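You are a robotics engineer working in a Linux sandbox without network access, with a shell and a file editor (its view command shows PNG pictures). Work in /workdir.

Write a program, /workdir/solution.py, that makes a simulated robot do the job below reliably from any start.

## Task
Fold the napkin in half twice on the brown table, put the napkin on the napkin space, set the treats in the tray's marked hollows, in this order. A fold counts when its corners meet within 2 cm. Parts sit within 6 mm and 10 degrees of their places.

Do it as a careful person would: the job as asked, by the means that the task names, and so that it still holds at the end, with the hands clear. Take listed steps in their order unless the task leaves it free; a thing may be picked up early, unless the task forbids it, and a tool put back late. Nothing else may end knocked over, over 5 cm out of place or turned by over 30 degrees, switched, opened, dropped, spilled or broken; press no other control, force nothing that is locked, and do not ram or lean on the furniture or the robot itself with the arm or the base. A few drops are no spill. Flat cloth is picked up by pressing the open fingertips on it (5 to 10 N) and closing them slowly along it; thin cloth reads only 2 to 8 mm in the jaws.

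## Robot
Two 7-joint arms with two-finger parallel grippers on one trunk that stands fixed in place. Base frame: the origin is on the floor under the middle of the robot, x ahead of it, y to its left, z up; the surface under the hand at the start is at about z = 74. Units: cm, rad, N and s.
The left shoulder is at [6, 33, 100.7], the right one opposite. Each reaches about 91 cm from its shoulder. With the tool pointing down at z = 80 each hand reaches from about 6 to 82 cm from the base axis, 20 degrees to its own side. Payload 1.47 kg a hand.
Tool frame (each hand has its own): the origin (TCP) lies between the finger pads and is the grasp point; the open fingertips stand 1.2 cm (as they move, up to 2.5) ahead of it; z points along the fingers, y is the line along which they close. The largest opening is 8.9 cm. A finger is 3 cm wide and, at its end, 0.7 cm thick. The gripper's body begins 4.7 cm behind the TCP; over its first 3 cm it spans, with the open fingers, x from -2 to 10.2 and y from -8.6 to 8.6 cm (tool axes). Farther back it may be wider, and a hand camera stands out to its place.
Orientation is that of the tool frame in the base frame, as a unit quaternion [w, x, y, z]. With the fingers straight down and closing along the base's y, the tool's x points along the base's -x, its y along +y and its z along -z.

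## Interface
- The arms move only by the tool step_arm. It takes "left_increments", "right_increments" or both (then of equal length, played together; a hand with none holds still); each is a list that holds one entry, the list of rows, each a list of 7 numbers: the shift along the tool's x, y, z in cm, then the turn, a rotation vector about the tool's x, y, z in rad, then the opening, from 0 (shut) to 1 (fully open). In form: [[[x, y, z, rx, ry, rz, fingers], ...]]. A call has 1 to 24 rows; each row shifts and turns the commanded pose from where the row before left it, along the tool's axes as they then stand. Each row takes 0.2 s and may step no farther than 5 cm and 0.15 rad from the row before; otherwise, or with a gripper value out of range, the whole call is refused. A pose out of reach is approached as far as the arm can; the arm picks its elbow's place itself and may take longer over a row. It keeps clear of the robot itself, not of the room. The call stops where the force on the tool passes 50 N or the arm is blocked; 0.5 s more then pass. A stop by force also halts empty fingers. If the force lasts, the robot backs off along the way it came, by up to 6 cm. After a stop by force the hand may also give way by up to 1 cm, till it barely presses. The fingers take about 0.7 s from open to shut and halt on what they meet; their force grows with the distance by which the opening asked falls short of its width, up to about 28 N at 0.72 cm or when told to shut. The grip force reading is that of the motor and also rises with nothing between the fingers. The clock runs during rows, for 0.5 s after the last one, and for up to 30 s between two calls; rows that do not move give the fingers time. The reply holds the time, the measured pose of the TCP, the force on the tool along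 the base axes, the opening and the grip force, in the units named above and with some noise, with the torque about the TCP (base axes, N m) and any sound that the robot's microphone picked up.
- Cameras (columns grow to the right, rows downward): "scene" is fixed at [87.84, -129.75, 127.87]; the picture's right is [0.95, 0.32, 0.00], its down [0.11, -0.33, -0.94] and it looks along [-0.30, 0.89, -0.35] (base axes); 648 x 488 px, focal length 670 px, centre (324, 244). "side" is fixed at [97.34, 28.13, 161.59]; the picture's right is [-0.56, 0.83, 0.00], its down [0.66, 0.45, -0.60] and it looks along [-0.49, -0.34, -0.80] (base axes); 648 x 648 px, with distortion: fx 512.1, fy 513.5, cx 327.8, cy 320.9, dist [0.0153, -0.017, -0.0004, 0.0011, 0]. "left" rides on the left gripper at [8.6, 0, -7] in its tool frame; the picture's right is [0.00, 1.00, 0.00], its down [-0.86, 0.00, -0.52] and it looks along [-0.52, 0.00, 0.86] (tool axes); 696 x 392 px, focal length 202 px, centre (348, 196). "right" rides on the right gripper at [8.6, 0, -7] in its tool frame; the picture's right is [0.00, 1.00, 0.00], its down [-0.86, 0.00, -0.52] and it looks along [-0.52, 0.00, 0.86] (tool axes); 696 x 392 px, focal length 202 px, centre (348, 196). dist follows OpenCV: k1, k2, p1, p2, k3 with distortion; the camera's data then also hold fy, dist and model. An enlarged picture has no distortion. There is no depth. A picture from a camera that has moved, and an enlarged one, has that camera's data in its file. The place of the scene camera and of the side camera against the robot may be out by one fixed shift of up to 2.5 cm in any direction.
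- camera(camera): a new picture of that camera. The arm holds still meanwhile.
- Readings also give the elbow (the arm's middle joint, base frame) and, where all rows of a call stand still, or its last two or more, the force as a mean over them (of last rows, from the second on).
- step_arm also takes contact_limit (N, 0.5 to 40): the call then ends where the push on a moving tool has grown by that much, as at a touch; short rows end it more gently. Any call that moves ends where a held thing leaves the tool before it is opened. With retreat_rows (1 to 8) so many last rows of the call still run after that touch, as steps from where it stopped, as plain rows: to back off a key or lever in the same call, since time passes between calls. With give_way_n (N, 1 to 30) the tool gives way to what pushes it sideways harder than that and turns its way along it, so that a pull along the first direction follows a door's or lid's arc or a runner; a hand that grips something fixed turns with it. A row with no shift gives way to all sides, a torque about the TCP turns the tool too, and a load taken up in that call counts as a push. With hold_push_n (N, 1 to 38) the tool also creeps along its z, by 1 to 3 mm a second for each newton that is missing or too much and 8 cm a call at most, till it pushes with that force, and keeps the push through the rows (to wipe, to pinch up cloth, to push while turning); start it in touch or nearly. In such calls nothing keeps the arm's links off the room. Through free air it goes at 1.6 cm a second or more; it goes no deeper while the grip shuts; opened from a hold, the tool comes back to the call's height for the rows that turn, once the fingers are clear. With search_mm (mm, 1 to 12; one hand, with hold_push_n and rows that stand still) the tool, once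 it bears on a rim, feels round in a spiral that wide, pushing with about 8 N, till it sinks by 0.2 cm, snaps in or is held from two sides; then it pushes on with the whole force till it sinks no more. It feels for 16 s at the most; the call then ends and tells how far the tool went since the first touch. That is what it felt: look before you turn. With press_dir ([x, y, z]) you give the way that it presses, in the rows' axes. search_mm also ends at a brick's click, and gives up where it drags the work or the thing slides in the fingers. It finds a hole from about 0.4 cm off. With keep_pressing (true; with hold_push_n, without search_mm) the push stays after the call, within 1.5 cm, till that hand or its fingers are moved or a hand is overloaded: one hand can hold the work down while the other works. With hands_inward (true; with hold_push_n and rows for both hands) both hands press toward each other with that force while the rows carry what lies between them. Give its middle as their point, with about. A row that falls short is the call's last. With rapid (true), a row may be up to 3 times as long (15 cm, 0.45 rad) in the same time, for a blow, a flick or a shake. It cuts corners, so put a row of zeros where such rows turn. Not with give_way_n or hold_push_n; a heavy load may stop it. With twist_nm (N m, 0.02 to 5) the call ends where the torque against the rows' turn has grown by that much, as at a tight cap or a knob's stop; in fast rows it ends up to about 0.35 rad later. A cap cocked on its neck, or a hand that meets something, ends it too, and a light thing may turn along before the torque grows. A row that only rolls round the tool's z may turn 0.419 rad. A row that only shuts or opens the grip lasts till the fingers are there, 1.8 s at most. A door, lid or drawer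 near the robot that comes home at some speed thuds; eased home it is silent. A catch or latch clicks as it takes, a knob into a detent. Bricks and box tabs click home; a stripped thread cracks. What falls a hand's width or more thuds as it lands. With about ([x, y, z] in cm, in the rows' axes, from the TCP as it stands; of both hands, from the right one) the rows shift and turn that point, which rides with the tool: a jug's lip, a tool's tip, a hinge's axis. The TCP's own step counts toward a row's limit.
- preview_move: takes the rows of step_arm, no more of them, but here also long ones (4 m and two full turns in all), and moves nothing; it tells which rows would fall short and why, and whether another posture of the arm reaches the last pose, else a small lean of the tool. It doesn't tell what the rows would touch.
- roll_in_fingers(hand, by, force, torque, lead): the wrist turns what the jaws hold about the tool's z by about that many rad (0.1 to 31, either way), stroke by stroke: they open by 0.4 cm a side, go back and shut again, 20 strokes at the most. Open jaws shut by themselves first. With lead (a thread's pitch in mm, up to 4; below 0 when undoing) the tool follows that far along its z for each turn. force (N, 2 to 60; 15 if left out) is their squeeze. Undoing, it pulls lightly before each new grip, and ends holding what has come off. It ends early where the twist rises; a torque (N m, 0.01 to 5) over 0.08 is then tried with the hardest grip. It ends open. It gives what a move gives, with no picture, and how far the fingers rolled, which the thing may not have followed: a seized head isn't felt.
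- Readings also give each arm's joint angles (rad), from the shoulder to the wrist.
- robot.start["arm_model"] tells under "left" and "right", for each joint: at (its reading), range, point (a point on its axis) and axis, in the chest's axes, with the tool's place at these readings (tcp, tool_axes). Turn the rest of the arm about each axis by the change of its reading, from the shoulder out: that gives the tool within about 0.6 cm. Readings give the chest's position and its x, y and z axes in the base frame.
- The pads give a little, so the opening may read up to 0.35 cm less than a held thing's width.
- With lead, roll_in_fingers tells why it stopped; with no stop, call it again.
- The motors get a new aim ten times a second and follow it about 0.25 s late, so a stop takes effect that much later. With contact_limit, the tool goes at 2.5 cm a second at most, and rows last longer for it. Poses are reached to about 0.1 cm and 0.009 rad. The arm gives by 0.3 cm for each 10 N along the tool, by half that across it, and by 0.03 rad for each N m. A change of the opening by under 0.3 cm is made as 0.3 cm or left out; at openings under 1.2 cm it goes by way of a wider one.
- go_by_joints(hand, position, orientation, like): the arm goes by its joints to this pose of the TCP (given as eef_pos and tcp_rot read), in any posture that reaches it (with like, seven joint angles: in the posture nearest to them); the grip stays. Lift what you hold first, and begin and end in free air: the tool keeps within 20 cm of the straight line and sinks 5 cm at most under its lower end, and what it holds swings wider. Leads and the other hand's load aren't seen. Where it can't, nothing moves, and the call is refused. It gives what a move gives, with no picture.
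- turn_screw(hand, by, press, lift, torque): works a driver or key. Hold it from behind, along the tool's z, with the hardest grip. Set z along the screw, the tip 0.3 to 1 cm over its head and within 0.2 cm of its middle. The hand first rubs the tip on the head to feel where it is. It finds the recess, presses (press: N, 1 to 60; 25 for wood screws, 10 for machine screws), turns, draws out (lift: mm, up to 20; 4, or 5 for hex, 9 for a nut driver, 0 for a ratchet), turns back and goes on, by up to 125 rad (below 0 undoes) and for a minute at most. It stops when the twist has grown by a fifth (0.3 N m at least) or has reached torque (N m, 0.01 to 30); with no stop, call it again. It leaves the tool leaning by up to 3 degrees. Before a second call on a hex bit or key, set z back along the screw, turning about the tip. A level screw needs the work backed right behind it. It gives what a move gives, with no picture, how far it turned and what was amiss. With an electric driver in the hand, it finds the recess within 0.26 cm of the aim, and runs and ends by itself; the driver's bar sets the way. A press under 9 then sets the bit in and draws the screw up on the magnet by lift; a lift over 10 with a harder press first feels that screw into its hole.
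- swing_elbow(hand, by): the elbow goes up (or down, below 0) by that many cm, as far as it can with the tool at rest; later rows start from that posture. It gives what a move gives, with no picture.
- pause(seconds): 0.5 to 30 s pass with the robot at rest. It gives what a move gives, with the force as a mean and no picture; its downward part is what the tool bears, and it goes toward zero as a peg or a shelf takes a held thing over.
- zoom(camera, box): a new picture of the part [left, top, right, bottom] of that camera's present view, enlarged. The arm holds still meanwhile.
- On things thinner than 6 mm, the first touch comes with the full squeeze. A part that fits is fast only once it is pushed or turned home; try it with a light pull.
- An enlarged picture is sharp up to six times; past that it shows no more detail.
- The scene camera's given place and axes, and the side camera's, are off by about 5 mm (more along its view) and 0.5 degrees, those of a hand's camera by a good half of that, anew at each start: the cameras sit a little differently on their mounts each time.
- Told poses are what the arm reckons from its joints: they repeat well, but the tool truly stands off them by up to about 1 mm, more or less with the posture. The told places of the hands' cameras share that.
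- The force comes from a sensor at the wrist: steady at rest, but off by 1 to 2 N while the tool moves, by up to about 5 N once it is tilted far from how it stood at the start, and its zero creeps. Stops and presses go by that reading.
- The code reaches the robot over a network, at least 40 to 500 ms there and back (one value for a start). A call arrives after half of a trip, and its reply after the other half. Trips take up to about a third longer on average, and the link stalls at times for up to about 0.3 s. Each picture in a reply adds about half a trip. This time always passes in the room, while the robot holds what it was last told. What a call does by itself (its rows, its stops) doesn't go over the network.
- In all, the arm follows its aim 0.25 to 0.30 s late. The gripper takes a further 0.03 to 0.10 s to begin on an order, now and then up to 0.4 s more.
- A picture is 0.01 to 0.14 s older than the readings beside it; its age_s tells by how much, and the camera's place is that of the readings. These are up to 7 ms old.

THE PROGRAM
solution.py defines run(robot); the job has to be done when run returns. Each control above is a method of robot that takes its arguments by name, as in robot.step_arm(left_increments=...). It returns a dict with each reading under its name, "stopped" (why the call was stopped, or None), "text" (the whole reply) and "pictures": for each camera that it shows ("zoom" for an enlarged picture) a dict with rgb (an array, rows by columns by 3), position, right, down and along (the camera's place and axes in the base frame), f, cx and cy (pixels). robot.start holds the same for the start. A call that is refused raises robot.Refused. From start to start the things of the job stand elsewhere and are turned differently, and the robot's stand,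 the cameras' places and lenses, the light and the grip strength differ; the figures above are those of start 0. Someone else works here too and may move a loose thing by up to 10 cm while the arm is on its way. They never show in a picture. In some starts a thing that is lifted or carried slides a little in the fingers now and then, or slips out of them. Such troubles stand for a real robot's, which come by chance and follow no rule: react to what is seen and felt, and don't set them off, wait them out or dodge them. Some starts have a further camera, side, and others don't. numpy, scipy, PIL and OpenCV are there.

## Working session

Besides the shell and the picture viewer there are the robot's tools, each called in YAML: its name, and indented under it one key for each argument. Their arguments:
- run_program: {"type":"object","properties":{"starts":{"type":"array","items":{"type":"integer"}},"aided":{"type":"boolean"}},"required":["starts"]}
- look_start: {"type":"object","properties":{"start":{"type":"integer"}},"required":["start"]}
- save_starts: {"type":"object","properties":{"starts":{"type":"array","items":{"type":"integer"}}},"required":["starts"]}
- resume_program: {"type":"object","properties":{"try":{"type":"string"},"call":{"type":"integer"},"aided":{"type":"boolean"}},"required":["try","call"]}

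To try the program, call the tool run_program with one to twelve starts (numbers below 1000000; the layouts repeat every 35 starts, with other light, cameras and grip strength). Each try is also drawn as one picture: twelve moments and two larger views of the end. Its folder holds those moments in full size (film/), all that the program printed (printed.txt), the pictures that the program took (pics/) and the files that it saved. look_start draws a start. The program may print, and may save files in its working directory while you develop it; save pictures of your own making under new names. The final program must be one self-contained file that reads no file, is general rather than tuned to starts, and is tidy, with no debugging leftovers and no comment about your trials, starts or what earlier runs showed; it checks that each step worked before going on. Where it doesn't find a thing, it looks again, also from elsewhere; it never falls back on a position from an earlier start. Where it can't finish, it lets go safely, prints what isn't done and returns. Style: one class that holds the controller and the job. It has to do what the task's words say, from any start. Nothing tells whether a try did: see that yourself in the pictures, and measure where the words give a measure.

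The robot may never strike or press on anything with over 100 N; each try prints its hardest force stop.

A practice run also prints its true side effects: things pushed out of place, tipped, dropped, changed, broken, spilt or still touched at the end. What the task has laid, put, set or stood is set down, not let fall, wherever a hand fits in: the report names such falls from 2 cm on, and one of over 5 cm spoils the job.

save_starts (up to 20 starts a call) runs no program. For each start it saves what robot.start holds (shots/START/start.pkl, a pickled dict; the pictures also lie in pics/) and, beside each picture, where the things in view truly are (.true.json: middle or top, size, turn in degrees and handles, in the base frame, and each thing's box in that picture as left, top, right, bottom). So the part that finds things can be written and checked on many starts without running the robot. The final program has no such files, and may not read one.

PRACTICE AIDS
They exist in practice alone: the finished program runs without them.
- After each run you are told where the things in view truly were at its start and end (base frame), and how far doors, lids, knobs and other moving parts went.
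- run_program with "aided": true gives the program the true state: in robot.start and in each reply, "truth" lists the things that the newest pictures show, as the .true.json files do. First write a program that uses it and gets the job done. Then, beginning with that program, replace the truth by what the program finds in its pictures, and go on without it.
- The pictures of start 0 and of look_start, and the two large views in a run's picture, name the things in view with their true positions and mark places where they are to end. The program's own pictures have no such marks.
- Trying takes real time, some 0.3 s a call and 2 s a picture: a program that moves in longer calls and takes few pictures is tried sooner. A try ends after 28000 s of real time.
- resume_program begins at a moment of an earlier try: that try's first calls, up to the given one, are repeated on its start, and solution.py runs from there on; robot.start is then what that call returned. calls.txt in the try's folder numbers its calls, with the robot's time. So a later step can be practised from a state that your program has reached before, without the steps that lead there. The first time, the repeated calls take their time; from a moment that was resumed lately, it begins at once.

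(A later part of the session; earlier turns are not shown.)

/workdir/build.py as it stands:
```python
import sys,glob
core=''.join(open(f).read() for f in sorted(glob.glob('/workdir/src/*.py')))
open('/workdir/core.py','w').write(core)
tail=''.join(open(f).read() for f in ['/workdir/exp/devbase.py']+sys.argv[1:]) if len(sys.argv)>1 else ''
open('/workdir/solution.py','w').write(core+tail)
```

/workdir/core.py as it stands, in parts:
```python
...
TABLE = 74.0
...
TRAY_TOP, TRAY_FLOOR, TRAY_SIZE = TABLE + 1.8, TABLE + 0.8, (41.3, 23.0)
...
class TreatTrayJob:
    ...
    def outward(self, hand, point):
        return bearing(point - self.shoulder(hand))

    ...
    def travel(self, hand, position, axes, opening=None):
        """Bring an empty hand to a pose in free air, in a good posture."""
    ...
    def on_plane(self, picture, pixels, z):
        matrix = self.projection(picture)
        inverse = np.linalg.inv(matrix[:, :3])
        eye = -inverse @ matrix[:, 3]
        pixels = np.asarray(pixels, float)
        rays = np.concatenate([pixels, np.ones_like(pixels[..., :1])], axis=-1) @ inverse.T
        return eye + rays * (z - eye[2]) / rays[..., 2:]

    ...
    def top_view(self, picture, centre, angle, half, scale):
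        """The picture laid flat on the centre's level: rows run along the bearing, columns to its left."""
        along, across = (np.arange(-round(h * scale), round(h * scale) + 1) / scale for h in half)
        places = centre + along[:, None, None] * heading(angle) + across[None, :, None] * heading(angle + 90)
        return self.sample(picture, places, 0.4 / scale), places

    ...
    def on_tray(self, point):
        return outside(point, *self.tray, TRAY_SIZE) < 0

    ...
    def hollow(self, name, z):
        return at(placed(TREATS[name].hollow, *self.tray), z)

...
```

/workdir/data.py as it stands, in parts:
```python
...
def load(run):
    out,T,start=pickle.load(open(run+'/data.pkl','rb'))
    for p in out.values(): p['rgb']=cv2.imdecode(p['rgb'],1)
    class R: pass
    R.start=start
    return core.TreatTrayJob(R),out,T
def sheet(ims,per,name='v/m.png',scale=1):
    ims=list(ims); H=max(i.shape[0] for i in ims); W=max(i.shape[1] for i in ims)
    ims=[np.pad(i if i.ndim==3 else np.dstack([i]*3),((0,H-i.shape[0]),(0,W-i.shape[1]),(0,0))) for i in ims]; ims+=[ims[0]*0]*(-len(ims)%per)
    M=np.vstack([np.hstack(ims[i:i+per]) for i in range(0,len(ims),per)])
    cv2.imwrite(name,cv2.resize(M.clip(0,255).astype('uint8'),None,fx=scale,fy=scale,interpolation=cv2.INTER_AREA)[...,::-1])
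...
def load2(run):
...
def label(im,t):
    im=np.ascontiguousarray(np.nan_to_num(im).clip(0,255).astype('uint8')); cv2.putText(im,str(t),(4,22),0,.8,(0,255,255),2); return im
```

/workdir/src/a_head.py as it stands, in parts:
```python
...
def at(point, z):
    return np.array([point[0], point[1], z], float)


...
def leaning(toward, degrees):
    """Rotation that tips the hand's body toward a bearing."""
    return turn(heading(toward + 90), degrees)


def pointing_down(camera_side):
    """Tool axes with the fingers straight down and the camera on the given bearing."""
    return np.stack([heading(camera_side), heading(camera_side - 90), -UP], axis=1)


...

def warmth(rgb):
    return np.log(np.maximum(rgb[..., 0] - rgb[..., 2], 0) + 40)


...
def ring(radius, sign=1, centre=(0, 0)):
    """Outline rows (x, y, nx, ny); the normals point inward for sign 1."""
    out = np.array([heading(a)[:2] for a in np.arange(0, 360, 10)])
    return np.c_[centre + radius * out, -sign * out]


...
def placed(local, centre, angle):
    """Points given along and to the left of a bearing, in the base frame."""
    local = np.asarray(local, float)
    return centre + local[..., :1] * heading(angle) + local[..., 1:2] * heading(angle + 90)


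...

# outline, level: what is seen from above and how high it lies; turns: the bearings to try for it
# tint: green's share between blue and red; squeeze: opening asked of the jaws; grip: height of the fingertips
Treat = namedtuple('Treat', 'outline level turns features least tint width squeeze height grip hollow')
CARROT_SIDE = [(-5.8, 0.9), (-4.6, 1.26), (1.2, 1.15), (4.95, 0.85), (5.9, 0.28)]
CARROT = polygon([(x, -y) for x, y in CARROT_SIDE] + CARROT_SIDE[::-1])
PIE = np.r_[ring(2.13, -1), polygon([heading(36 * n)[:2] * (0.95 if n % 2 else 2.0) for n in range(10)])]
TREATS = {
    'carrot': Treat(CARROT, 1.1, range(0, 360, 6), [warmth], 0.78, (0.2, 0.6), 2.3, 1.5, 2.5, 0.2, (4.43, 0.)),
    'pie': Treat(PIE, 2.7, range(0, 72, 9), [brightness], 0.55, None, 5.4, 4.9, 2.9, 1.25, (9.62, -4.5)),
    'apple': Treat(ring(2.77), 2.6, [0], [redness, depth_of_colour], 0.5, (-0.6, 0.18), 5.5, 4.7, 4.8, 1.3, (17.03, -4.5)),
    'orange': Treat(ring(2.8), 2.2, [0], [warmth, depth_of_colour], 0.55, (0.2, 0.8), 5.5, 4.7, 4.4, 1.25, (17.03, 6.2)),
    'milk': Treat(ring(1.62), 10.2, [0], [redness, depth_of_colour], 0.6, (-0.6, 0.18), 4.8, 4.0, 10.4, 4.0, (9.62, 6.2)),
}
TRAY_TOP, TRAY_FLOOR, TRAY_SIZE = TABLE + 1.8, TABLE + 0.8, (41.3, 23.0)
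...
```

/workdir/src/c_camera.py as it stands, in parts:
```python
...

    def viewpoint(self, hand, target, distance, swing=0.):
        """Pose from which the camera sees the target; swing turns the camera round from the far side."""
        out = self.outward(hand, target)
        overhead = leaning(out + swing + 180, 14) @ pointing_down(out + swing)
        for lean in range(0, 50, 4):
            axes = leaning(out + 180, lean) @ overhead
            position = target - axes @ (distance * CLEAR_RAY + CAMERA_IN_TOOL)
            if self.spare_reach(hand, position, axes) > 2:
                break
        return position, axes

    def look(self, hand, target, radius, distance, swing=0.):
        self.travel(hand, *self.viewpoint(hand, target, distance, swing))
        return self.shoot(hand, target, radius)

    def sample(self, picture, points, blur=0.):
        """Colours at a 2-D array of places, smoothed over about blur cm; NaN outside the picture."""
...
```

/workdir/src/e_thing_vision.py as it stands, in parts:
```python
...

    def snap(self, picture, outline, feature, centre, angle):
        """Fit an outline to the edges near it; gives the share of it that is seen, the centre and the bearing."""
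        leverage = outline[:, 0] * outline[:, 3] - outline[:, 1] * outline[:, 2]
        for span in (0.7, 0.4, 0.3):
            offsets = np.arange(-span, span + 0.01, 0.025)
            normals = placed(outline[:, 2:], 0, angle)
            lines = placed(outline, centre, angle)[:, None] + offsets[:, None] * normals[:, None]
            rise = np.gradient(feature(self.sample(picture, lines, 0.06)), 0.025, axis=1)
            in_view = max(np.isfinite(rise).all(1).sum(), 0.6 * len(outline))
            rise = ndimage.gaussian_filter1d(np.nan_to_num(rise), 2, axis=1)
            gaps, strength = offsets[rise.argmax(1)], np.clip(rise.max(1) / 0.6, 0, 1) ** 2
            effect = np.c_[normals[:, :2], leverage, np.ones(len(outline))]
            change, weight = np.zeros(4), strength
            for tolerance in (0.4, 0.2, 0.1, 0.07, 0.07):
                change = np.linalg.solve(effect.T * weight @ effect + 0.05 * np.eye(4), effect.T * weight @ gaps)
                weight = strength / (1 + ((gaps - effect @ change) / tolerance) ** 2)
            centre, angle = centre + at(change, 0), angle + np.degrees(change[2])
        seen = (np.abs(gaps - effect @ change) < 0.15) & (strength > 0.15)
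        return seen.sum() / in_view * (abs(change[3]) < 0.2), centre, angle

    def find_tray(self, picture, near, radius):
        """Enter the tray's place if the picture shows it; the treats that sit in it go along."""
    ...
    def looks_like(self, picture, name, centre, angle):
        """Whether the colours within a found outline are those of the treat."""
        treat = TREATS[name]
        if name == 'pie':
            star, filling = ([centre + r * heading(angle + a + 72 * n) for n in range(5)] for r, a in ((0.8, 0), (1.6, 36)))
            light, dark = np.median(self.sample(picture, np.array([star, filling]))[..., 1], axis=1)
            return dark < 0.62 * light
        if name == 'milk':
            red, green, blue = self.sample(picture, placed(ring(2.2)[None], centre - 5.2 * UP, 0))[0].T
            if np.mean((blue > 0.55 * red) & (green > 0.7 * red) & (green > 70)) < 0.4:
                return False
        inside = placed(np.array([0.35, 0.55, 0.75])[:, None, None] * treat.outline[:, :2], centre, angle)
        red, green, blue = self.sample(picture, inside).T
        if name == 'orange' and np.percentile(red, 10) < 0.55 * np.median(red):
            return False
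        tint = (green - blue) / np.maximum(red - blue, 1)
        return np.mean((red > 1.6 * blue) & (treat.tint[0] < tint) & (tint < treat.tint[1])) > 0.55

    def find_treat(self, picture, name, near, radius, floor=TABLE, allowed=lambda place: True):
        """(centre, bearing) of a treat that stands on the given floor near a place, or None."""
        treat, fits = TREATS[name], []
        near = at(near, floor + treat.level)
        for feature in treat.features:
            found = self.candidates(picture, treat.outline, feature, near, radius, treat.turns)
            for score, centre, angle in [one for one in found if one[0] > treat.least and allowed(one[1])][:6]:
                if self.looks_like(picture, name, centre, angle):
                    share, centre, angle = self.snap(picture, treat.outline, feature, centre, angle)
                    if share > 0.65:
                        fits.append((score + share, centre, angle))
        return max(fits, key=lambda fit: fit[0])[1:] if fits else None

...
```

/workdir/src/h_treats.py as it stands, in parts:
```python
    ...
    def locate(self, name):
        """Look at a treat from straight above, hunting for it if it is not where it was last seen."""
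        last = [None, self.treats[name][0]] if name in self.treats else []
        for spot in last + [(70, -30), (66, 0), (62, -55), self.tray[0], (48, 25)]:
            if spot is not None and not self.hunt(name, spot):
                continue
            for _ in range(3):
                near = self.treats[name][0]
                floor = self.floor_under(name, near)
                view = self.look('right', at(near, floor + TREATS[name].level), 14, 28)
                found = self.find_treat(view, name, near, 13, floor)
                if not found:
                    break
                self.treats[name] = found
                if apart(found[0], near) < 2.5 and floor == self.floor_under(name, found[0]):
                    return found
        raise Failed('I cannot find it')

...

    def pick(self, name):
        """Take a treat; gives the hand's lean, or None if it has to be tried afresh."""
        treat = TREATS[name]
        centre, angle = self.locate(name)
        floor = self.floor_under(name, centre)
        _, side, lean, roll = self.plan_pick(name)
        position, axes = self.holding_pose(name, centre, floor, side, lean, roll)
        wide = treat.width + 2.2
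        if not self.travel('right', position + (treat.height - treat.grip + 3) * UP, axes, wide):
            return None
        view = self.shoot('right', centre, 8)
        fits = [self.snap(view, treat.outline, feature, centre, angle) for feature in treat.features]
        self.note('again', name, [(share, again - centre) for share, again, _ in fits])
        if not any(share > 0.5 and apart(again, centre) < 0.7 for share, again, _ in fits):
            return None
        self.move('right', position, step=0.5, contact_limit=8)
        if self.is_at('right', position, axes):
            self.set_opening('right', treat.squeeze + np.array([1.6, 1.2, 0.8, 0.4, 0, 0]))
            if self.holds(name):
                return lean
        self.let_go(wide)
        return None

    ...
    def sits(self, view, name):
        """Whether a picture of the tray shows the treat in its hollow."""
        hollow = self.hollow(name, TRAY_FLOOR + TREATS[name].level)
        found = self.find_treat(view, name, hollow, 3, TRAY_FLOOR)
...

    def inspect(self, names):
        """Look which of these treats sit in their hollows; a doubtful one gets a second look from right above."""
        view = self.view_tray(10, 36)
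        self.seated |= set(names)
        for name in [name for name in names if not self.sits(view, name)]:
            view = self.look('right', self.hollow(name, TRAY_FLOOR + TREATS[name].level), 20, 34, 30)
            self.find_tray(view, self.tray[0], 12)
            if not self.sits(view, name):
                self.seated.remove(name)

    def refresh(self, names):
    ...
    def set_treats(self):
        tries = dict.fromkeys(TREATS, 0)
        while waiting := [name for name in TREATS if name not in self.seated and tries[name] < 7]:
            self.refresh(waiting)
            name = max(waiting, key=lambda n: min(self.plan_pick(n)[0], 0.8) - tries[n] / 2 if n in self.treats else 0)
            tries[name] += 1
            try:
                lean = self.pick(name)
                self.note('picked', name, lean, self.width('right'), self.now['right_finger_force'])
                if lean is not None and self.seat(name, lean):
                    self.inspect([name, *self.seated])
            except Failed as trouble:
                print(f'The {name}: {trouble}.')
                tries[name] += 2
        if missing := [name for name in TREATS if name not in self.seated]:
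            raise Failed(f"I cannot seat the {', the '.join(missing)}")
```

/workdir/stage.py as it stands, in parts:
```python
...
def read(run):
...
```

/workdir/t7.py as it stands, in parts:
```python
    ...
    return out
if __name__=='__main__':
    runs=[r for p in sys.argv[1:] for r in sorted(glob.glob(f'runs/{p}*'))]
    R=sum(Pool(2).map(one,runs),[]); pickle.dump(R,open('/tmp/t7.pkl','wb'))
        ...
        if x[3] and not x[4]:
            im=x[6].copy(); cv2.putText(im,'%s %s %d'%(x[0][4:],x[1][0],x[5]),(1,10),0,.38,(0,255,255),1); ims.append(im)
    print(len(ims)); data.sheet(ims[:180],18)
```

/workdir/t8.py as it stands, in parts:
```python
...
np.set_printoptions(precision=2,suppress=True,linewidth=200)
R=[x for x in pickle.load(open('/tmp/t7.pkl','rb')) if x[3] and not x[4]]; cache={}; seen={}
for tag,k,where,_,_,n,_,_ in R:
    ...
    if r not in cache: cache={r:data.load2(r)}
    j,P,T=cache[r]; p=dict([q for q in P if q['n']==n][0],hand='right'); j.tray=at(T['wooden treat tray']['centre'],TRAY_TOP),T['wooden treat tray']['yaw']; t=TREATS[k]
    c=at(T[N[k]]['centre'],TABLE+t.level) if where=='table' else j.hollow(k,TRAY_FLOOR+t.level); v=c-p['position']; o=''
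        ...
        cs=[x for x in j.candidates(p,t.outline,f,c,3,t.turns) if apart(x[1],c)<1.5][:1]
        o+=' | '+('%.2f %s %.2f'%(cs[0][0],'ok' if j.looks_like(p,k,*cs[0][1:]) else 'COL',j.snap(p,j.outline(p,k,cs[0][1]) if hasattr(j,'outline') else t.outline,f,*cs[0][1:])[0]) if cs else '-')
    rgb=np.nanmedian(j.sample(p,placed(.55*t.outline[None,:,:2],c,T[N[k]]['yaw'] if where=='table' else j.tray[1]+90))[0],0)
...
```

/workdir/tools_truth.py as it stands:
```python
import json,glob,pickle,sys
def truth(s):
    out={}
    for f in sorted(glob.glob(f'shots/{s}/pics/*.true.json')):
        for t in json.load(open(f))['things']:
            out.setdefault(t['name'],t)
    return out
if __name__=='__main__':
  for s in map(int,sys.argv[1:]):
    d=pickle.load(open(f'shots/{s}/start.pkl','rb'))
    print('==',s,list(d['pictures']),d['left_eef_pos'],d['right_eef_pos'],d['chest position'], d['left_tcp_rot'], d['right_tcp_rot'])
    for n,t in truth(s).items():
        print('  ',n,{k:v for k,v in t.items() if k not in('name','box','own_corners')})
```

```bash
cd /workdir && python - <<'E'
p='src/a_head.py'; s=open(p).read()
s=s.replace('''def warmth(rgb):''','''def yellowness(rgb):
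    return 1.5 * np.log(rgb[..., 0] + rgb[..., 1] + 40)


def warmth(rgb):''')
s=s.replace("# outline, level: what is seen from above and how high it lies; turns: the bearings to try for it","# outline, level: what is seen from above and how high it lies; bulge: how round it is there; turns: bearings to try")
s=s.replace("'outline level turns features","'outline level bulge turns features")
s=s.replace("Treat(CARROT, 1.1, range","Treat(CARROT, 1.1, 1.1, range").replace("Treat(PIE, 2.7, range(0, 72, 9), [brightness], 0.55","Treat(PIE, 2.7, 0, range(0, 72, 9), [brightness], 0.45")
s=s.replace("Treat(ring(2.77), 2.6, [0]","Treat(ring(2.7), 2.6, 2.8, [0]").replace("Treat(ring(2.8), 2.2, [0], [warmth, depth_of_colour]","Treat(ring(2.8), 2.2, 2.2, [0], [warmth, depth_of_colour, yellowness]").replace("Treat(ring(1.62), 10.2, [0]","Treat(ring(1.62), 10.2, 0, [0]")
open(p,'w').write(s)
p='src/e_thing_vision.py'; s=open(p).read()
s=s.replace("def snap(self, picture, outline, feature, centre, angle):","def snap(self, picture, outline, feature, centre, angle, bulge=0.):")
s=s.replace('''            lines = placed(outline, centre, angle)[:, None] + offsets[:, None] * normals[:, None]
''','''            swell = bulge * (np.hypot(1, normals @ sight / sight[2]) - 1)
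            lines = placed(outline, centre, angle)[:, None] + (offsets - swell[:, None])[..., None] * normals[:, None]
''').replace('''        for span in (0.7, 0.4, 0.3):''','''        sight = centre - picture['position']
        for span in (0.7, 0.4, 0.3):''')
s=s.replace("(abs(change[3]) < 0.2)","(abs(change[3]) < 0.2 + 0.12 * (bulge > 0))")
s=s.replace("self.snap(picture, treat.outline, feature, centre, angle)","self.snap(picture, treat.outline, feature, centre, angle, treat.bulge)")
s=s.replace('''        tint = (green - blue) / np.maximum(red - blue, 1)
        return np.mean((red > 1.6 * blue) & (treat.tint[0] < tint) & (tint < treat.tint[1])) > 0.55
''','''        tint, glare = (green - blue) / np.maximum(red - blue, 1), red > 240
        coloured = red > np.where(glare, 1.3, 1.6) * blue
        return np.mean(coloured & (treat.tint[0] < tint) & (tint < treat.tint[1] * np.where(glare, 1.2, 1))) > 0.55
''')
open(p,'w').write(s)
p='src/h_treats.py'; s=open(p).read()
s=s.replace("self.snap(view, treat.outline, feature, centre, angle)","self.snap(view, treat.outline, feature, centre, angle, treat.bulge)"); open(p,'w').write(s)
E
sed -i "s/j.snap(p,j.outline(p,k,cs\[0\]\[1\]) if hasattr(j,'outline') else t.outline,f,\*cs\[0\]\[1:\])/j.snap(p,t.outline,f,*cs[0][1:],t.bulge)/" t8.py; python build.py; python t7.py 040 031 023; python t8.py 3
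```

```text
carrot [('table', np.int64(184), 187), ('tray', np.int64(170), 180)]
pie [('table', np.int64(242), 242), ('tray', np.int64(141), 141)]
apple [('table', np.int64(204), 204), ('tray', np.int64(125), 125)]
orange [('table', np.int64(316), 317), ('tray', np.int64(97), 111)]
milk [('table', np.int64(251), 252), ('tray', np.int64(45), 46)]
30
422 c tr 152 9° [254 181 120]  | 0.83 ok 0.56
422 c tr 154 0° [255 180 107]  | 0.80 ok 0.60
422 c tr 176 9° [255 206 146]  | 0.72 ok 0.65
422 o ta 198 34° [255 242 172]  | - | - | 0.95 COL 1.00
422 o tr 293 27° [252 244 178]  | 0.92 COL 0.61 | 0.66 COL 0.11 | -
422 o tr 295 22° [254 253 199]  | 0.82 COL 0.92 | 0.64 COL 0.17 | -
422 o tr 316 27° [253 244 179]  | 0.92 COL 0.61 | 0.68 COL 0.08 | -
426 c tr 157 9° [255 211 150]  | 0.68 ok 0.77
426 c tr 182 9° [240 188 133]  | 0.77 ok 0.85
426 c tr 207 9° [251 191 133]  | 0.78 ok 0.85
436 m tr 214 14° [131   8   9]  | 0.96 COL 1.00 | 0.99 COL 1.00
72 m ta 208 34° [185  22  26]  | 0.94 ok 0.61 | 0.98 ok 0.61
81 c ta 15 28° [85 54 31]  | 0.65 ok 1.00
88 c ta 5 21° [80 88 78]  | 0.97 COL 0.96
11 c ta 15 28° [59 37 20]  | 0.66 ok 1.00
3 o tr 35 26° [251 229 177]  | 0.89 COL 0.81 | 0.67 COL 0.53 | -
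3 o tr 70 15° [254 221 147]  | 0.76 ok 0.00 | 0.84 ok 0.00 | 0.31 ok 0.33
3 o tr 93 15° [248 209 137]  | 0.74 ok 0.36 | 0.84 ok 0.06 | 0.30 ok 0.42
8 o tr 35 24° [253 208 136]  | 0.88 ok 0.47 | 0.80 ok 0.08 | -
8 o tr 61 15° [254 210 124]  | 0.84 ok 0.25 | 0.85 ok 0.00 | -
8 o tr 115 15° [254 209 123]  | 0.82 ok 0.11 | 0.84 ok 0.00 | -
```

```bash
cd /workdir && python - <<'E'
p='src/e_thing_vision.py'; s=open(p).read()
s=s.replace('''        if name == 'orange' and np.percentile(red, 10) < 0.55 * np.median(red):
            return False
''','''        if name == 'orange':
            around = np.nanmedian(self.sample(picture, placed(ring(3.7)[None], centre, 0))[0], axis=0)
            contrast = np.abs(np.log((np.median([red, green, blue], axis=(1, 2)) + 20) / (around + 20))).max()
            if contrast < 0.3 or np.percentile(red, 10) < 0.55 * np.median(red):
                return False
''')
s=s.replace("(abs(change[3]) < 0.2 + 0.12 * (bulge > 0))","(-0.2 - 0.12 * (bulge > 0) < change[3] < 0.22)")
open(p,'w').write(s)
p='src/a_head.py'; s=open(p).read()
s=s.replace("Treat(ring(2.7), 2.6","Treat(ring(2.65), 2.6"); open(p,'w').write(s)
p='src/c_camera.py'; s=open(p).read()
s=s.replace('''    def viewpoint(self, hand, target, distance, swing=0.):
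        """Pose from which the camera sees the target; swing turns the camera round from the far side."""
        out = self.outward(hand, target)
        overhead = leaning(out + swing + 180, 14) @ pointing_down(out + swing)
''','''    def viewpoint(self, hand, target, distance, swing=0., slant=0.):
        """Pose from which the camera sees the target; swing turns the hand, slant leans it aside and out of glare."""
        out = self.outward(hand, target)
        overhead = leaning(out + 90, slant) @ leaning(out + swing + 180, 14) @ pointing_down(out + swing)
''').replace('''    def look(self, hand, target, radius, distance, swing=0.):
        self.travel(hand, *self.viewpoint(hand, target, distance, swing))''','''    def look(self, hand, target, radius, distance, swing=0., slant=0.):
        self.travel(hand, *self.viewpoint(hand, target, distance, swing, slant))''')
open(p,'w').write(s)
p='src/h_treats.py'; s=open(p).read()
s=s.replace('''                view = self.look('right', at(near, floor + TREATS[name].level), 14, 28)
                found = self.find_treat(view, name, near, 13, floor)
                if not found:
                    break
''','''                views = (self.look('right', at(near, floor + TREATS[name].level), 14, 28, 0, slant) for slant in (0, -22))
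                if not (found := next(filter(None, (self.find_treat(view, name, near, 13, floor) for view in views)), None)):
                    break
''')
s=s.replace('''        """Look which of these treats sit in their hollows; a doubtful one gets a second look from right above."""''','''        """Look which of these treats sit in their hollows; a doubtful one is looked at from elsewhere too."""''')
s=s.replace('''            view = self.look('right', self.hollow(name, TRAY_FLOOR + TREATS[name].level), 20, 34, 30)
            self.find_tray(view, self.tray[0], 12)
            if not self.sits(view, name):
                self.seated.remove(name)
''','''            for swing, slant in (30, 0), (0, -22):
                view = self.look('right', self.hollow(name, TRAY_FLOOR + TREATS[name].level), 20, 34, swing, slant)
                self.find_tray(view, self.tray[0], 12)
                if self.sits(view, name):
                    break
            else:
                self.seated.remove(name)
''')
s=s.replace("def pick(self, name):","def pick(self, name, wary):").replace("if not any(share > 0.5 and","if wary and not any(share > 0.5 and").replace("lean = self.pick(name)","lean = self.pick(name, wary=tries[name] % 3 > 0)")
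open(p,'w').write(s)
E
python build.py; python t7.py 040 031 023; python t8.py 3
```

```text
carrot [('table', np.int64(184), 187), ('tray', np.int64(170), 180)]
pie [('table', np.int64(242), 242), ('tray', np.int64(141), 141)]
apple [('table', np.int64(204), 204), ('tray', np.int64(126), 126)]
orange [('table', np.int64(316), 317), ('tray', np.int64(65), 77)]
milk [('table', np.int64(251), 252), ('tray', np.int64(45), 46)]
28
422 c tr 152 9° [254 181 120]  | 0.83 ok 0.56
422 c tr 154 0° [255 180 107]  | 0.80 ok 0.60
422 c tr 176 9° [255 206 146]  | 0.72 ok 0.65
422 o ta 198 34° [255 242 172]  | - | - | 0.95 COL 1.00
426 c tr 157 9° [255 211 150]  | 0.68 ok 0.77
426 c tr 182 9° [240 188 133]  | 0.77 ok 0.85
426 c tr 207 9° [251 191 133]  | 0.78 ok 0.85
426 o tr 229 15° [242 147  73]  | 0.92 COL 0.97 | 0.95 COL 0.97 | 0.50 ok 0.61
432 o tr 202 15° [254 169  87]  | 0.86 COL 1.00 | 0.93 COL 1.00 | 0.44 COL 0.47
432 o tr 220 21° [255 190  93]  | 0.73 COL 1.00 | 0.73 COL 1.00 | 0.39 ok 0.48
432 o tr 238 15° [255 174  89]  | 0.86 COL 1.00 | 0.93 COL 1.00 | 0.42 ok 0.50
436 m tr 214 14° [131   8   9]  | 0.96 COL 1.00 | 0.99 COL 1.00
72 m ta 208 34° [185  22  26]  | 0.94 ok 0.61 | 0.98 ok 0.61
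81 c ta 15 28° [85 54 31]  | 0.65 ok 1.00
88 c ta 5 21° [80 88 78]  | 0.97 COL 0.96
88 o tr 229 15° [225 140  60]  | 0.95 COL 1.00 | 0.98 COL 1.00 | 0.56 COL 0.44
11 c ta 15 28° [59 37 20]  | 0.66 ok 1.00
8 o tr 154 1° [255 196 122]  | 0.84 COL 1.00 | 0.90 COL 1.00 | 0.37 COL 0.33
8 o tr 156 22° [255 201 113]  | 0.72 COL 1.00 | 0.63 COL 0.92 | 0.39 COL 0.25
8 o tr 180 15° [254 182 104]  | 0.82 COL 0.89 | 0.86 COL 1.00 | 0.43 COL 0.33
```

```bash
cd /workdir && python - <<'E'
p='src/e_thing_vision.py'; s=open(p).read()
a=s.index("        if name == 'orange':"); b=s.index("        tint, glare")
s=s[:a]+"""        if name == 'orange' and np.percentile(red, 10) < 0.55 * np.median(red):
            return False
"""+s[b:]
open(p,'w').write(s)
E
python build.py; python t7.py 040 031 023; python t8.py 3; python - <<'E'
import pickle,data,cv2
R=pickle.load(open('/tmp/t7.pkl','rb')); ims=[]
for x in R:
    if x[4] and x[2]=='tray' and x[1] in('orange',):
        im=x[6].copy(); cv2.putText(im,'%s %s %d'%(x[0][4:],x[1][0],x[5]),(1,10),0,.38,(0,255,255),1); ims.append(im)
data.sheet(ims,18)
E
```

```text
carrot [('table', np.int64(184), 187), ('tray', np.int64(170), 180)]
pie [('table', np.int64(242), 242), ('tray', np.int64(141), 141)]
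apple [('table', np.int64(204), 204), ('tray', np.int64(126), 126)]
orange [('table', np.int64(316), 317), ('tray', np.int64(91), 91)]
milk [('table', np.int64(251), 252), ('tray', np.int64(45), 46)]
16
422 c tr 152 9° [254 181 120]  | 0.83 ok 0.56
422 c tr 154 0° [255 180 107]  | 0.80 ok 0.60
422 c tr 176 9° [255 206 146]  | 0.72 ok 0.65
422 o ta 198 34° [255 242 172]  | - | - | 0.95 COL 1.00
426 c tr 157 9° [255 211 150]  | 0.68 ok 0.77
426 c tr 182 9° [240 188 133]  | 0.77 ok 0.85
426 c tr 207 9° [251 191 133]  | 0.78 ok 0.85
436 m tr 214 14° [131   8   9]  | 0.96 COL 1.00 | 0.99 COL 1.00
72 m ta 208 34° [185  22  26]  | 0.94 ok 0.61 | 0.98 ok 0.61
81 c ta 15 28° [85 54 31]  | 0.65 ok 1.00
88 c ta 5 21° [80 88 78]  | 0.97 COL 0.96
11 c ta 15 28° [59 37 20]  | 0.66 ok 1.00
```

View /workdir/v/m.png

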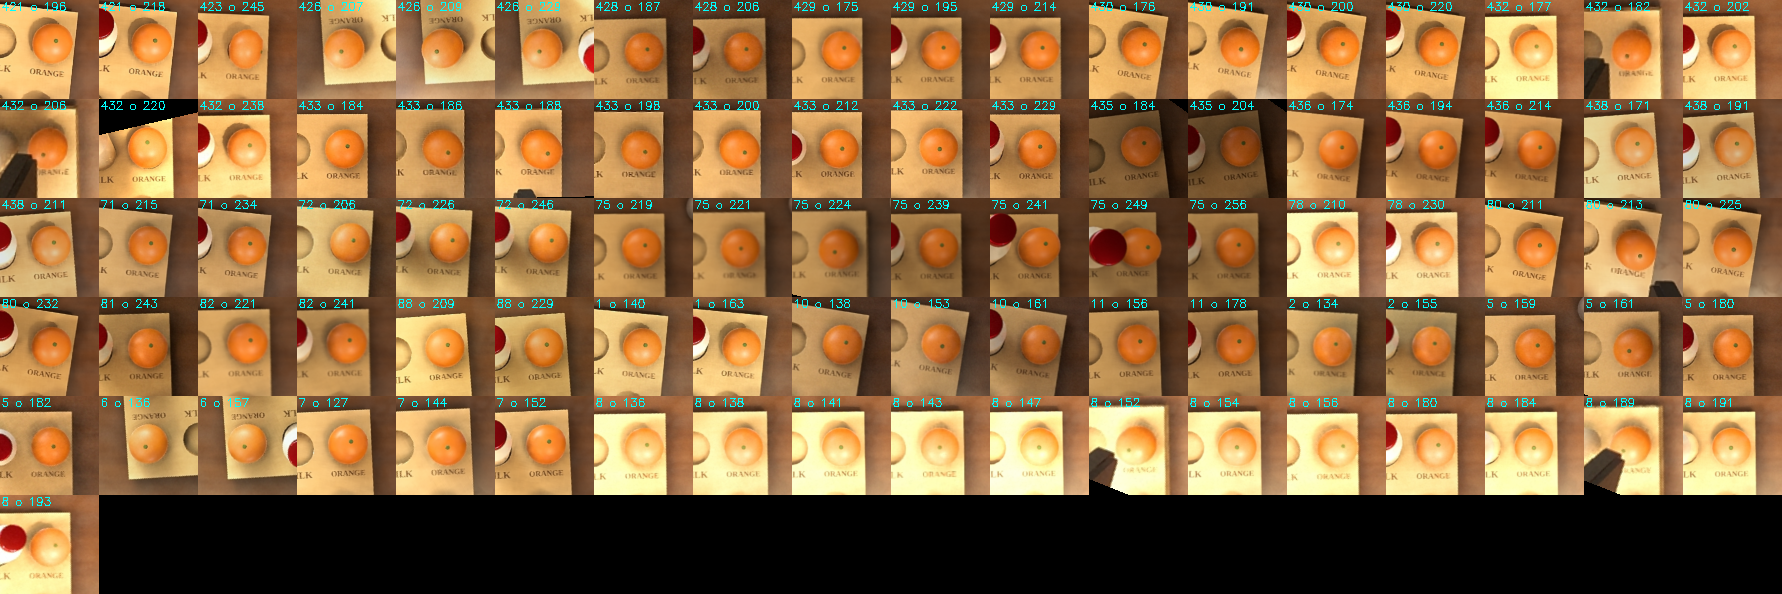

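```bash
cd /workdir && for r in runs/023_* runs/031_*; do echo $r $(tail -1 $r/printed.txt | grep -o 'car .*'); done; grep -h "picked\|down\|sits\|STOP\|search" runs/031_start81/log.txt | cut -c1-170 | tail -22;  grep -h "picked\|down\|STOP\|search" runs/023_start2/log.txt | cut -c1-170 | tail -22
```

```text
runs/023_start1 car 0.33 z75.9 t89 pie 0.19 z76.2 t0 app 0.09 z77.2 t0 ora 0.14 z77.0 t0 mil 0.07 z80.0 t0 real 314
runs/023_start10 car 0.64 z75.9 t89 pie 0.26 z76.2 t0 app 0.37 z77.2 t0 ora 0.33 z77.0 t0 mil 0.21 z80.0 t0 real 328
runs/023_start11 car 0.13 z75.9 t89 pie 0.15 z76.2 t0 app 0.10 z77.2 t0 ora 0.06 z77.0 t0 mil 0.09 z80.0 t0 real 348
runs/023_start2 car 0.25 z75.9 t89 pie 0.27 z76.2 t0 app 0.35 z77.2 t0 ora 0.14 z77.0 t0 mil 0.14 z80.0 t0 real 277
runs/023_start3 car 0.08 z75.9 t89 pie 0.13 z76.2 t0 app 0.10 z77.2 t0 ora 23.77 z76.2 t0 mil 21.25 z79.2 t0 real 391
runs/023_start4 car 44.11 z75.1 t89 pie 0.35 z76.2 t0 app 0.10 z77.6 t145 ora 0.25 z77.0 t0 mil 0.24 z80.0 t0 real 513
runs/023_start5 car 0.24 z75.9 t89 pie 0.29 z76.2 t0 app 0.45 z77.4 t81 ora 0.29 z77.0 t0 mil 0.19 z80.0 t0 real 369
runs/023_start6 car 0.28 z75.9 t89 pie 0.15 z76.2 t0 app 0.15 z77.2 t0 ora 0.12 z77.0 t0 mil 0.11 z80.0 t0 real 280
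runs/023_start7 car 0.23 z75.9 t89 pie 0.29 z76.2 t0 app 0.35 z77.2 t0 ora 0.11 z77.0 t0 mil 0.15 z80.0 t0 real 306
runs/023_start8 car 0.12 z76.0 t89 pie 0.21 z76.2 t0 app 0.09 z77.2 t0 ora 0.13 z77.0 t0 mil 0.30 z80.0 t0 real 405
runs/031_start71 car 0.36 z76.0 t89 pie 0.15 z76.2 t0 app 0.21 z77.2 t0 ora 0.19 z77.0 t0 mil 0.12 z80.0 t0 real 1172
runs/031_start72 car 0.33 z75.9 t89 pie 0.21 z76.2 t0 app 0.03 z77.2 t0 ora 0.27 z77.0 t0 mil 0.23 z80.0 t0 real 1077
runs/031_start75 car 0.23 z75.9 t89 pie 0.23 z76.2 t0 app 0.39 z77.2 t0 ora 0.07 z77.0 t0 mil 0.22 z80.0 t0 real 1053
runs/031_start78 car 0.38 z75.9 t89 pie 0.12 z76.2 t0 app 0.04 z77.2 t0 ora 0.16 z77.0 t0 mil 0.07 z80.0 t0 real 986
runs/031_start80 car 0.21 z75.9 t89 pie 0.20 z76.2 t0 app 0.22 z77.2 t0 ora 0.13 z77.0 t0 mil 0.06 z80.0 t0 real 890
runs/031_start81 car 0.18 z75.9 t89 pie 0.14 z76.2 t0 app 0.20 z77.2 t0 ora 0.06 z77.0 t0 mil 0.20 z80.0 t0 real 930
runs/031_start82 car 0.04 z75.9 t89 pie 0.17 z76.2 t0 app 0.21 z77.2 t0 ora 0.25 z77.0 t0 mil 0.18 z80.0 t0 real 884
runs/031_start88 car 0.06 z75.9 t89 pie 0.07 z76.2 t0 app 0.13 z77.2 t0 ora 0.15 z77.0 t0 mil 0.14 z80.0 t0 real 911
132|306 down pie -0.02 5.20
137|315 sits pie ([0.06 0.19 0.  ] 29.76)
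137|315 sits carrot ([0.08 0.13 0.  ] -0.48)
146|335 picked apple 20 5.40 16.80
151|349 down apple 0.11 5.40
156|359 sits apple ([0.06 0.12 0.  ] -1.61)
156|359 sits carrot ([0.08 0.13 0.  ] -0.54)
156|359 sits pie ([0.06 0.2  0.  ] 29.71)
167|380 picked orange None 7.68 0.10
177|397 picked milk 14 4.76 27.50
181|409 down milk 0.03 4.76
186|416 sits milk ([0.09 0.14 0.  ] -1.59)
186|416 sits apple ([0.05 0.1  0.  ] -1.59)
186|416 sits carrot ([0.07 0.12 0.  ] -0.47)
186|416 sits pie ([0.06 0.19 0.  ] 29.70)
195|433 picked orange 14 5.28 13.90
199|446 down orange 0.06 5.28
204|454 sits orange ([ 0.01 -0.02  0.  ] -1.58)
204|454 sits apple ([0.06 0.12 0.  ] -1.58)
204|454 sits milk ([0.09 0.15 0.  ] -1.58)
204|454 sits carrot ([0.08 0.13 0.  ] -0.48)
204|454 sits pie ([0.06 0.2  0.  ] 29.77)
37|58 picked carrot 14 2.31 26.50
43|69 down carrot -0.11 2.31
55|86 picked pie 14 5.25 8.00
61|96 down pie 0.19 5.25
81|123 picked apple 14 5.35 18.70
87|133 down apple 0.06 5.35
99|152 picked orange 14 5.28 14.80
105|161 down orange 0.13 5.28
117|180 picked milk 14 4.79 26.80
123|191 down milk 0.07 4.79
```

```bash
cd /workdir && python - <<'E'
import pickle,data,cv2
R=pickle.load(open('/tmp/t7.pkl','rb')); ims=[]
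for x in R:
    if x[4] and x[1]=='orange' and x[0] in('023_2','031_81','040_423'):
        im=cv2.resize(x[6][14:-14,14:-14],None,fx=2,fy=2); cv2.putText(im,'%s %s %d'%(x[0][4:],x[1][0],x[5]),(1,10),0,.38,(0,255,255),1); ims.append(im)
data.sheet(ims,12)
E
grep -o '"name": "small orange"[^}]*' shots/2/pics/000_scene.true.json | head -2
```

```text
"name": "small orange", "centre": [61.5, -43.0, 76.2], "size": [5.6, 5.6, 4.4], "yaw": -112.0, "tilt": 0, "foot_top_z": [74.0, 78.4], "box": [171, 187, 194, 207]
```

View /workdir/v/m.png

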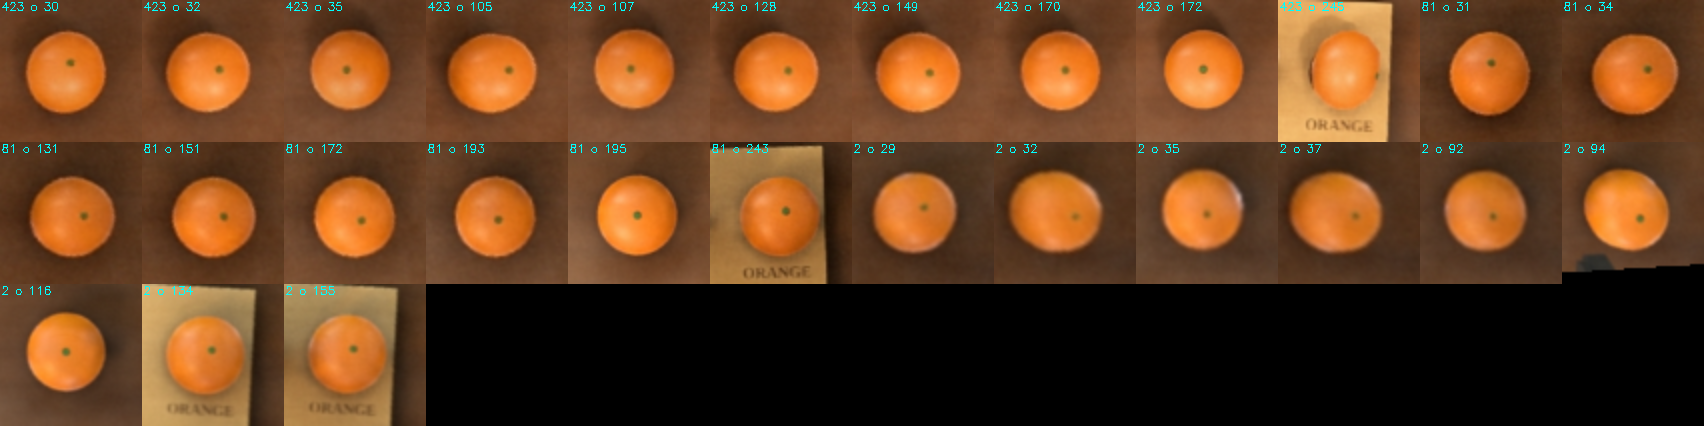

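```bash
cd /workdir && grep -h "picked\|down\|STOP\|search" runs/023_start5/log.txt runs/023_start4/log.txt | cut -c1-150; python - <<'E'
from data import *
ims=[]
for r,a,b in ('040_start423',170,250),('040_start432',105,182):
    j,P,T=load2('runs/'+r)
    P=[p for p in P if p['rgb'].shape[:2]==(392,696) and a<=p['n']<=b]
    print([p['n'] for p in P]); ims+=[label(p['rgb'],r[-3:]+' %d'%p['n']) for p in P]
sheet(ims,7,scale=.4)
E
```

```text
37|68 picked carrot 14 2.31 27.20
43|78 down carrot -0.12 2.31
55|99 picked pie 26 5.24 11.60
61|110 down pie -0.06 5.24
89|152 picked apple 14 5.36 25.60
91|156 STOPPED step_arm stopped in row 15 (right hand): the held thing left the tool; the commanded pose is now the measured one time_s: 155.6 | left_
102|171 picked apple 14 5.44 25.20
108|180 down apple 0.11 5.44
120|203 picked orange 14 5.20 17.50
126|215 down orange -0.02 5.24
138|237 picked milk 14 4.76 27.10
144|248 down milk -0.08 4.76
35|57 picked carrot None 4.51 0.00
41|66 picked carrot None 4.51 0.10
47|76 picked carrot None 4.51 0.10
53|85 picked carrot None 4.51 0.00
59|95 picked carrot None 4.51 0.20
65|106 picked carrot None 4.51 0.10
73|122 picked pie 14 5.25 8.90
87|137 down pie 8.84 5.18
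114|174 picked apple 14 5.06 12.70
121|182 down apple 2.24 5.06
139|204 picked apple 14 5.31 17.30
149|216 down apple 8.85 5.31
164|236 picked apple 32 5.44 26.30
170|243 down apple 0.60 5.44
182|262 picked orange 14 5.28 17.20
192|275 down orange 0.13 5.28
204|295 picked milk 14 4.77 27.50
210|306 down milk 0.10 4.77
[170, 172, 175, 179, 181, 184, 189, 196, 198, 201, 204, 210, 212, 216, 219, 221, 224, 227, 229, 232, 237, 245]
[106, 108, 111, 114, 119, 127, 129, 131, 135, 141, 149, 151, 153, 156, 160, 162, 165, 170, 177, 180, 182]
```

View /workdir/v/m.png

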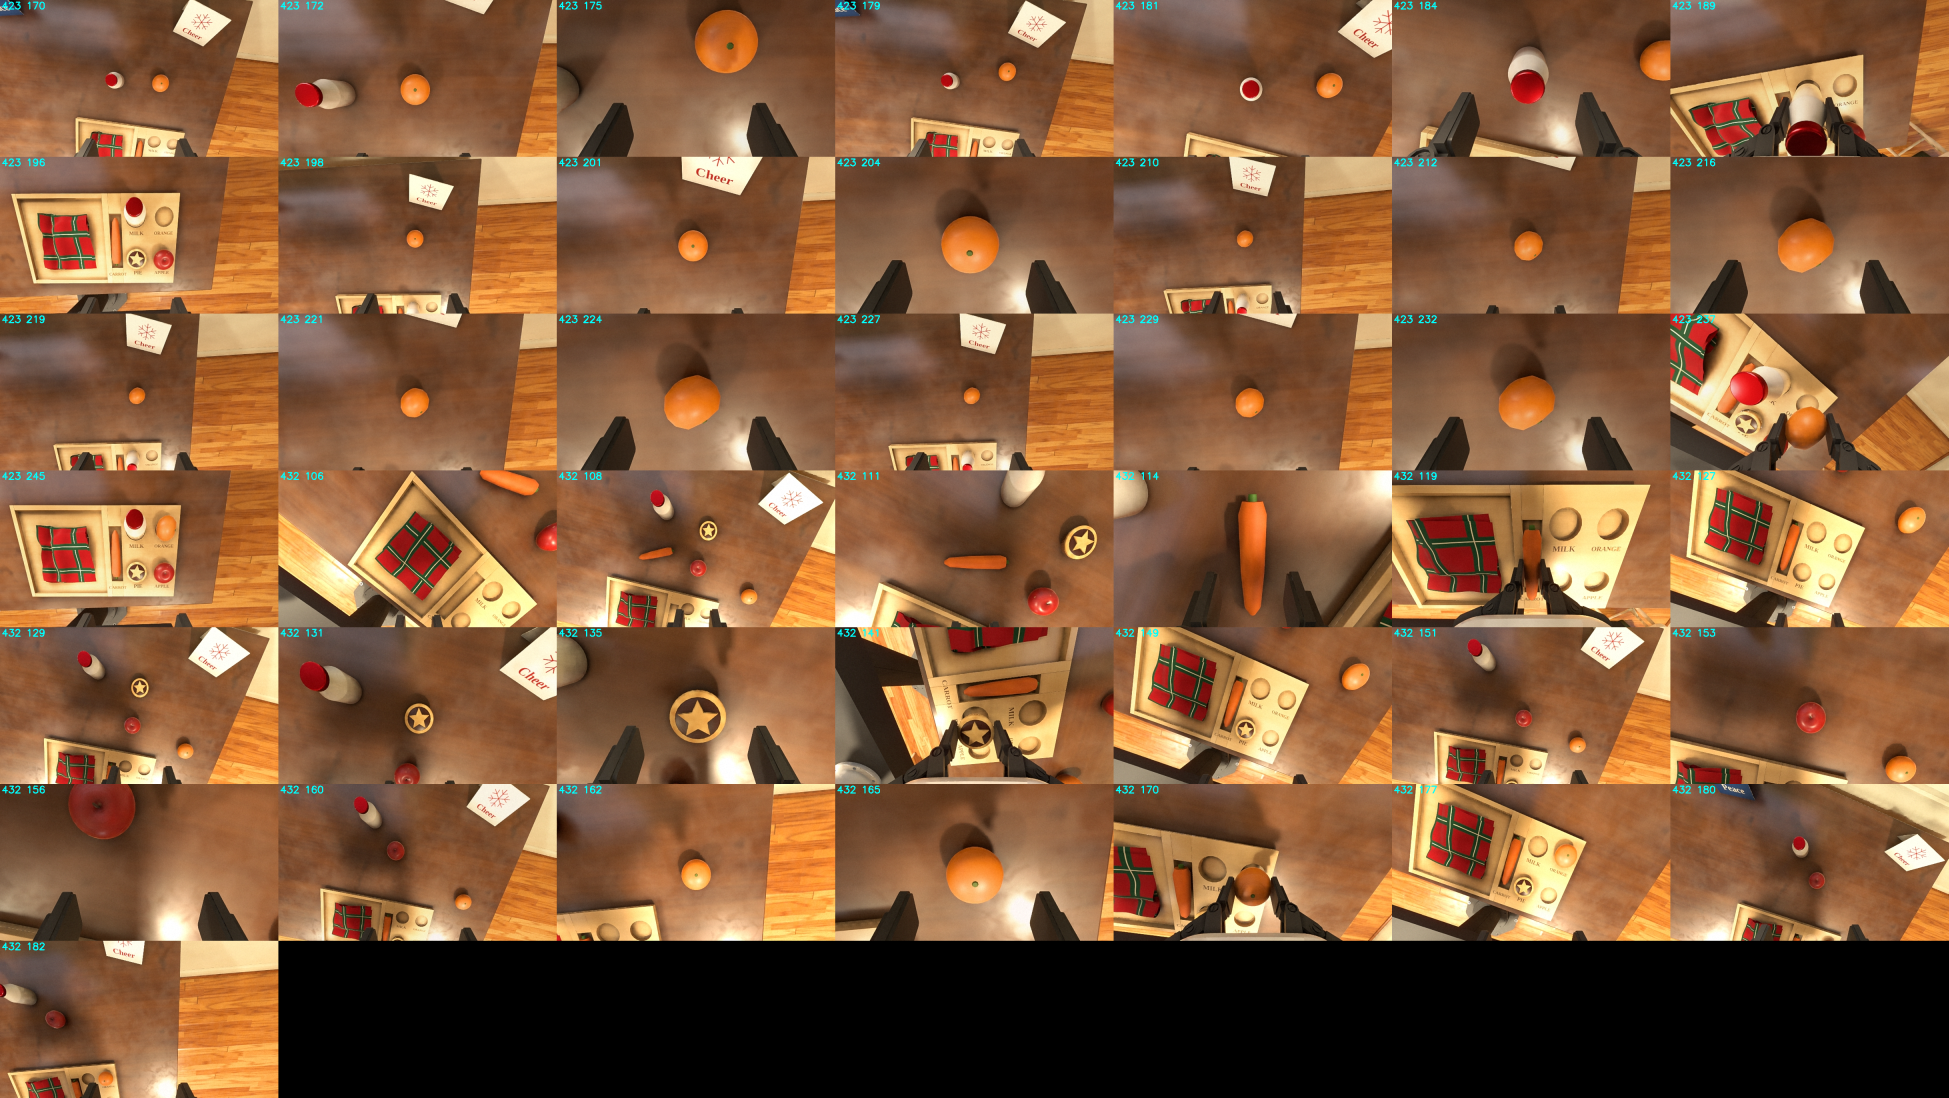

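```bash
cd /workdir; cat > t9.py <<'E'
"""collect near-vertical close views of fruit"""
import data,core,numpy as np,glob,re,sys,pickle,cv2,os
from core import *
from multiprocessing import Pool
def one(r):
    s=int(r.split('start')[1]); j,P,T=data.load2(r); P=[dict(p,hand='right') for p in P if p['rgb'].shape[:2]==(392,696)]; out=[]
    j.tray=at(T['wooden treat tray']['centre'],TRAY_TOP),T['wooden treat tray']['yaw']
    for p in P:
        if not 26<p['position'][2]-76.4<36.5: continue
        c=j.on_plane(p,[348,196],76.4); fl=TRAY_FLOOR if j.on_tray(c) else TABLE
        for k in 'apple','orange':
            f=j.find_treat(p,k,c,5,fl)
            if f: out.append((r[5:8]+'_%d'%s,k,p,f[0]))
    return out
if __name__=='__main__':
    R=sum(Pool(2).map(one,[r for p in sys.argv[1:] for r in sorted(glob.glob(f'runs/{p}*'))]),[]); pickle.dump(R,open('/tmp/t9.pkl','wb'))
    j=data.load2('runs/040_start421')[0]; ims=[]
    for tag,k,p,c in R:
        if k=='apple':
            im=np.nan_to_num(j.top_view(p,c,180,(4,4),20)[0]).astype('uint8'); cv2.putText(im,'%s %d'%(tag[4:],p['n']),(1,10),0,.4,(0,255,255),1); ims.append(im)
    data.sheet(ims,12)
E
python t9.py 040 031 023
```

```text
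(no output)
```

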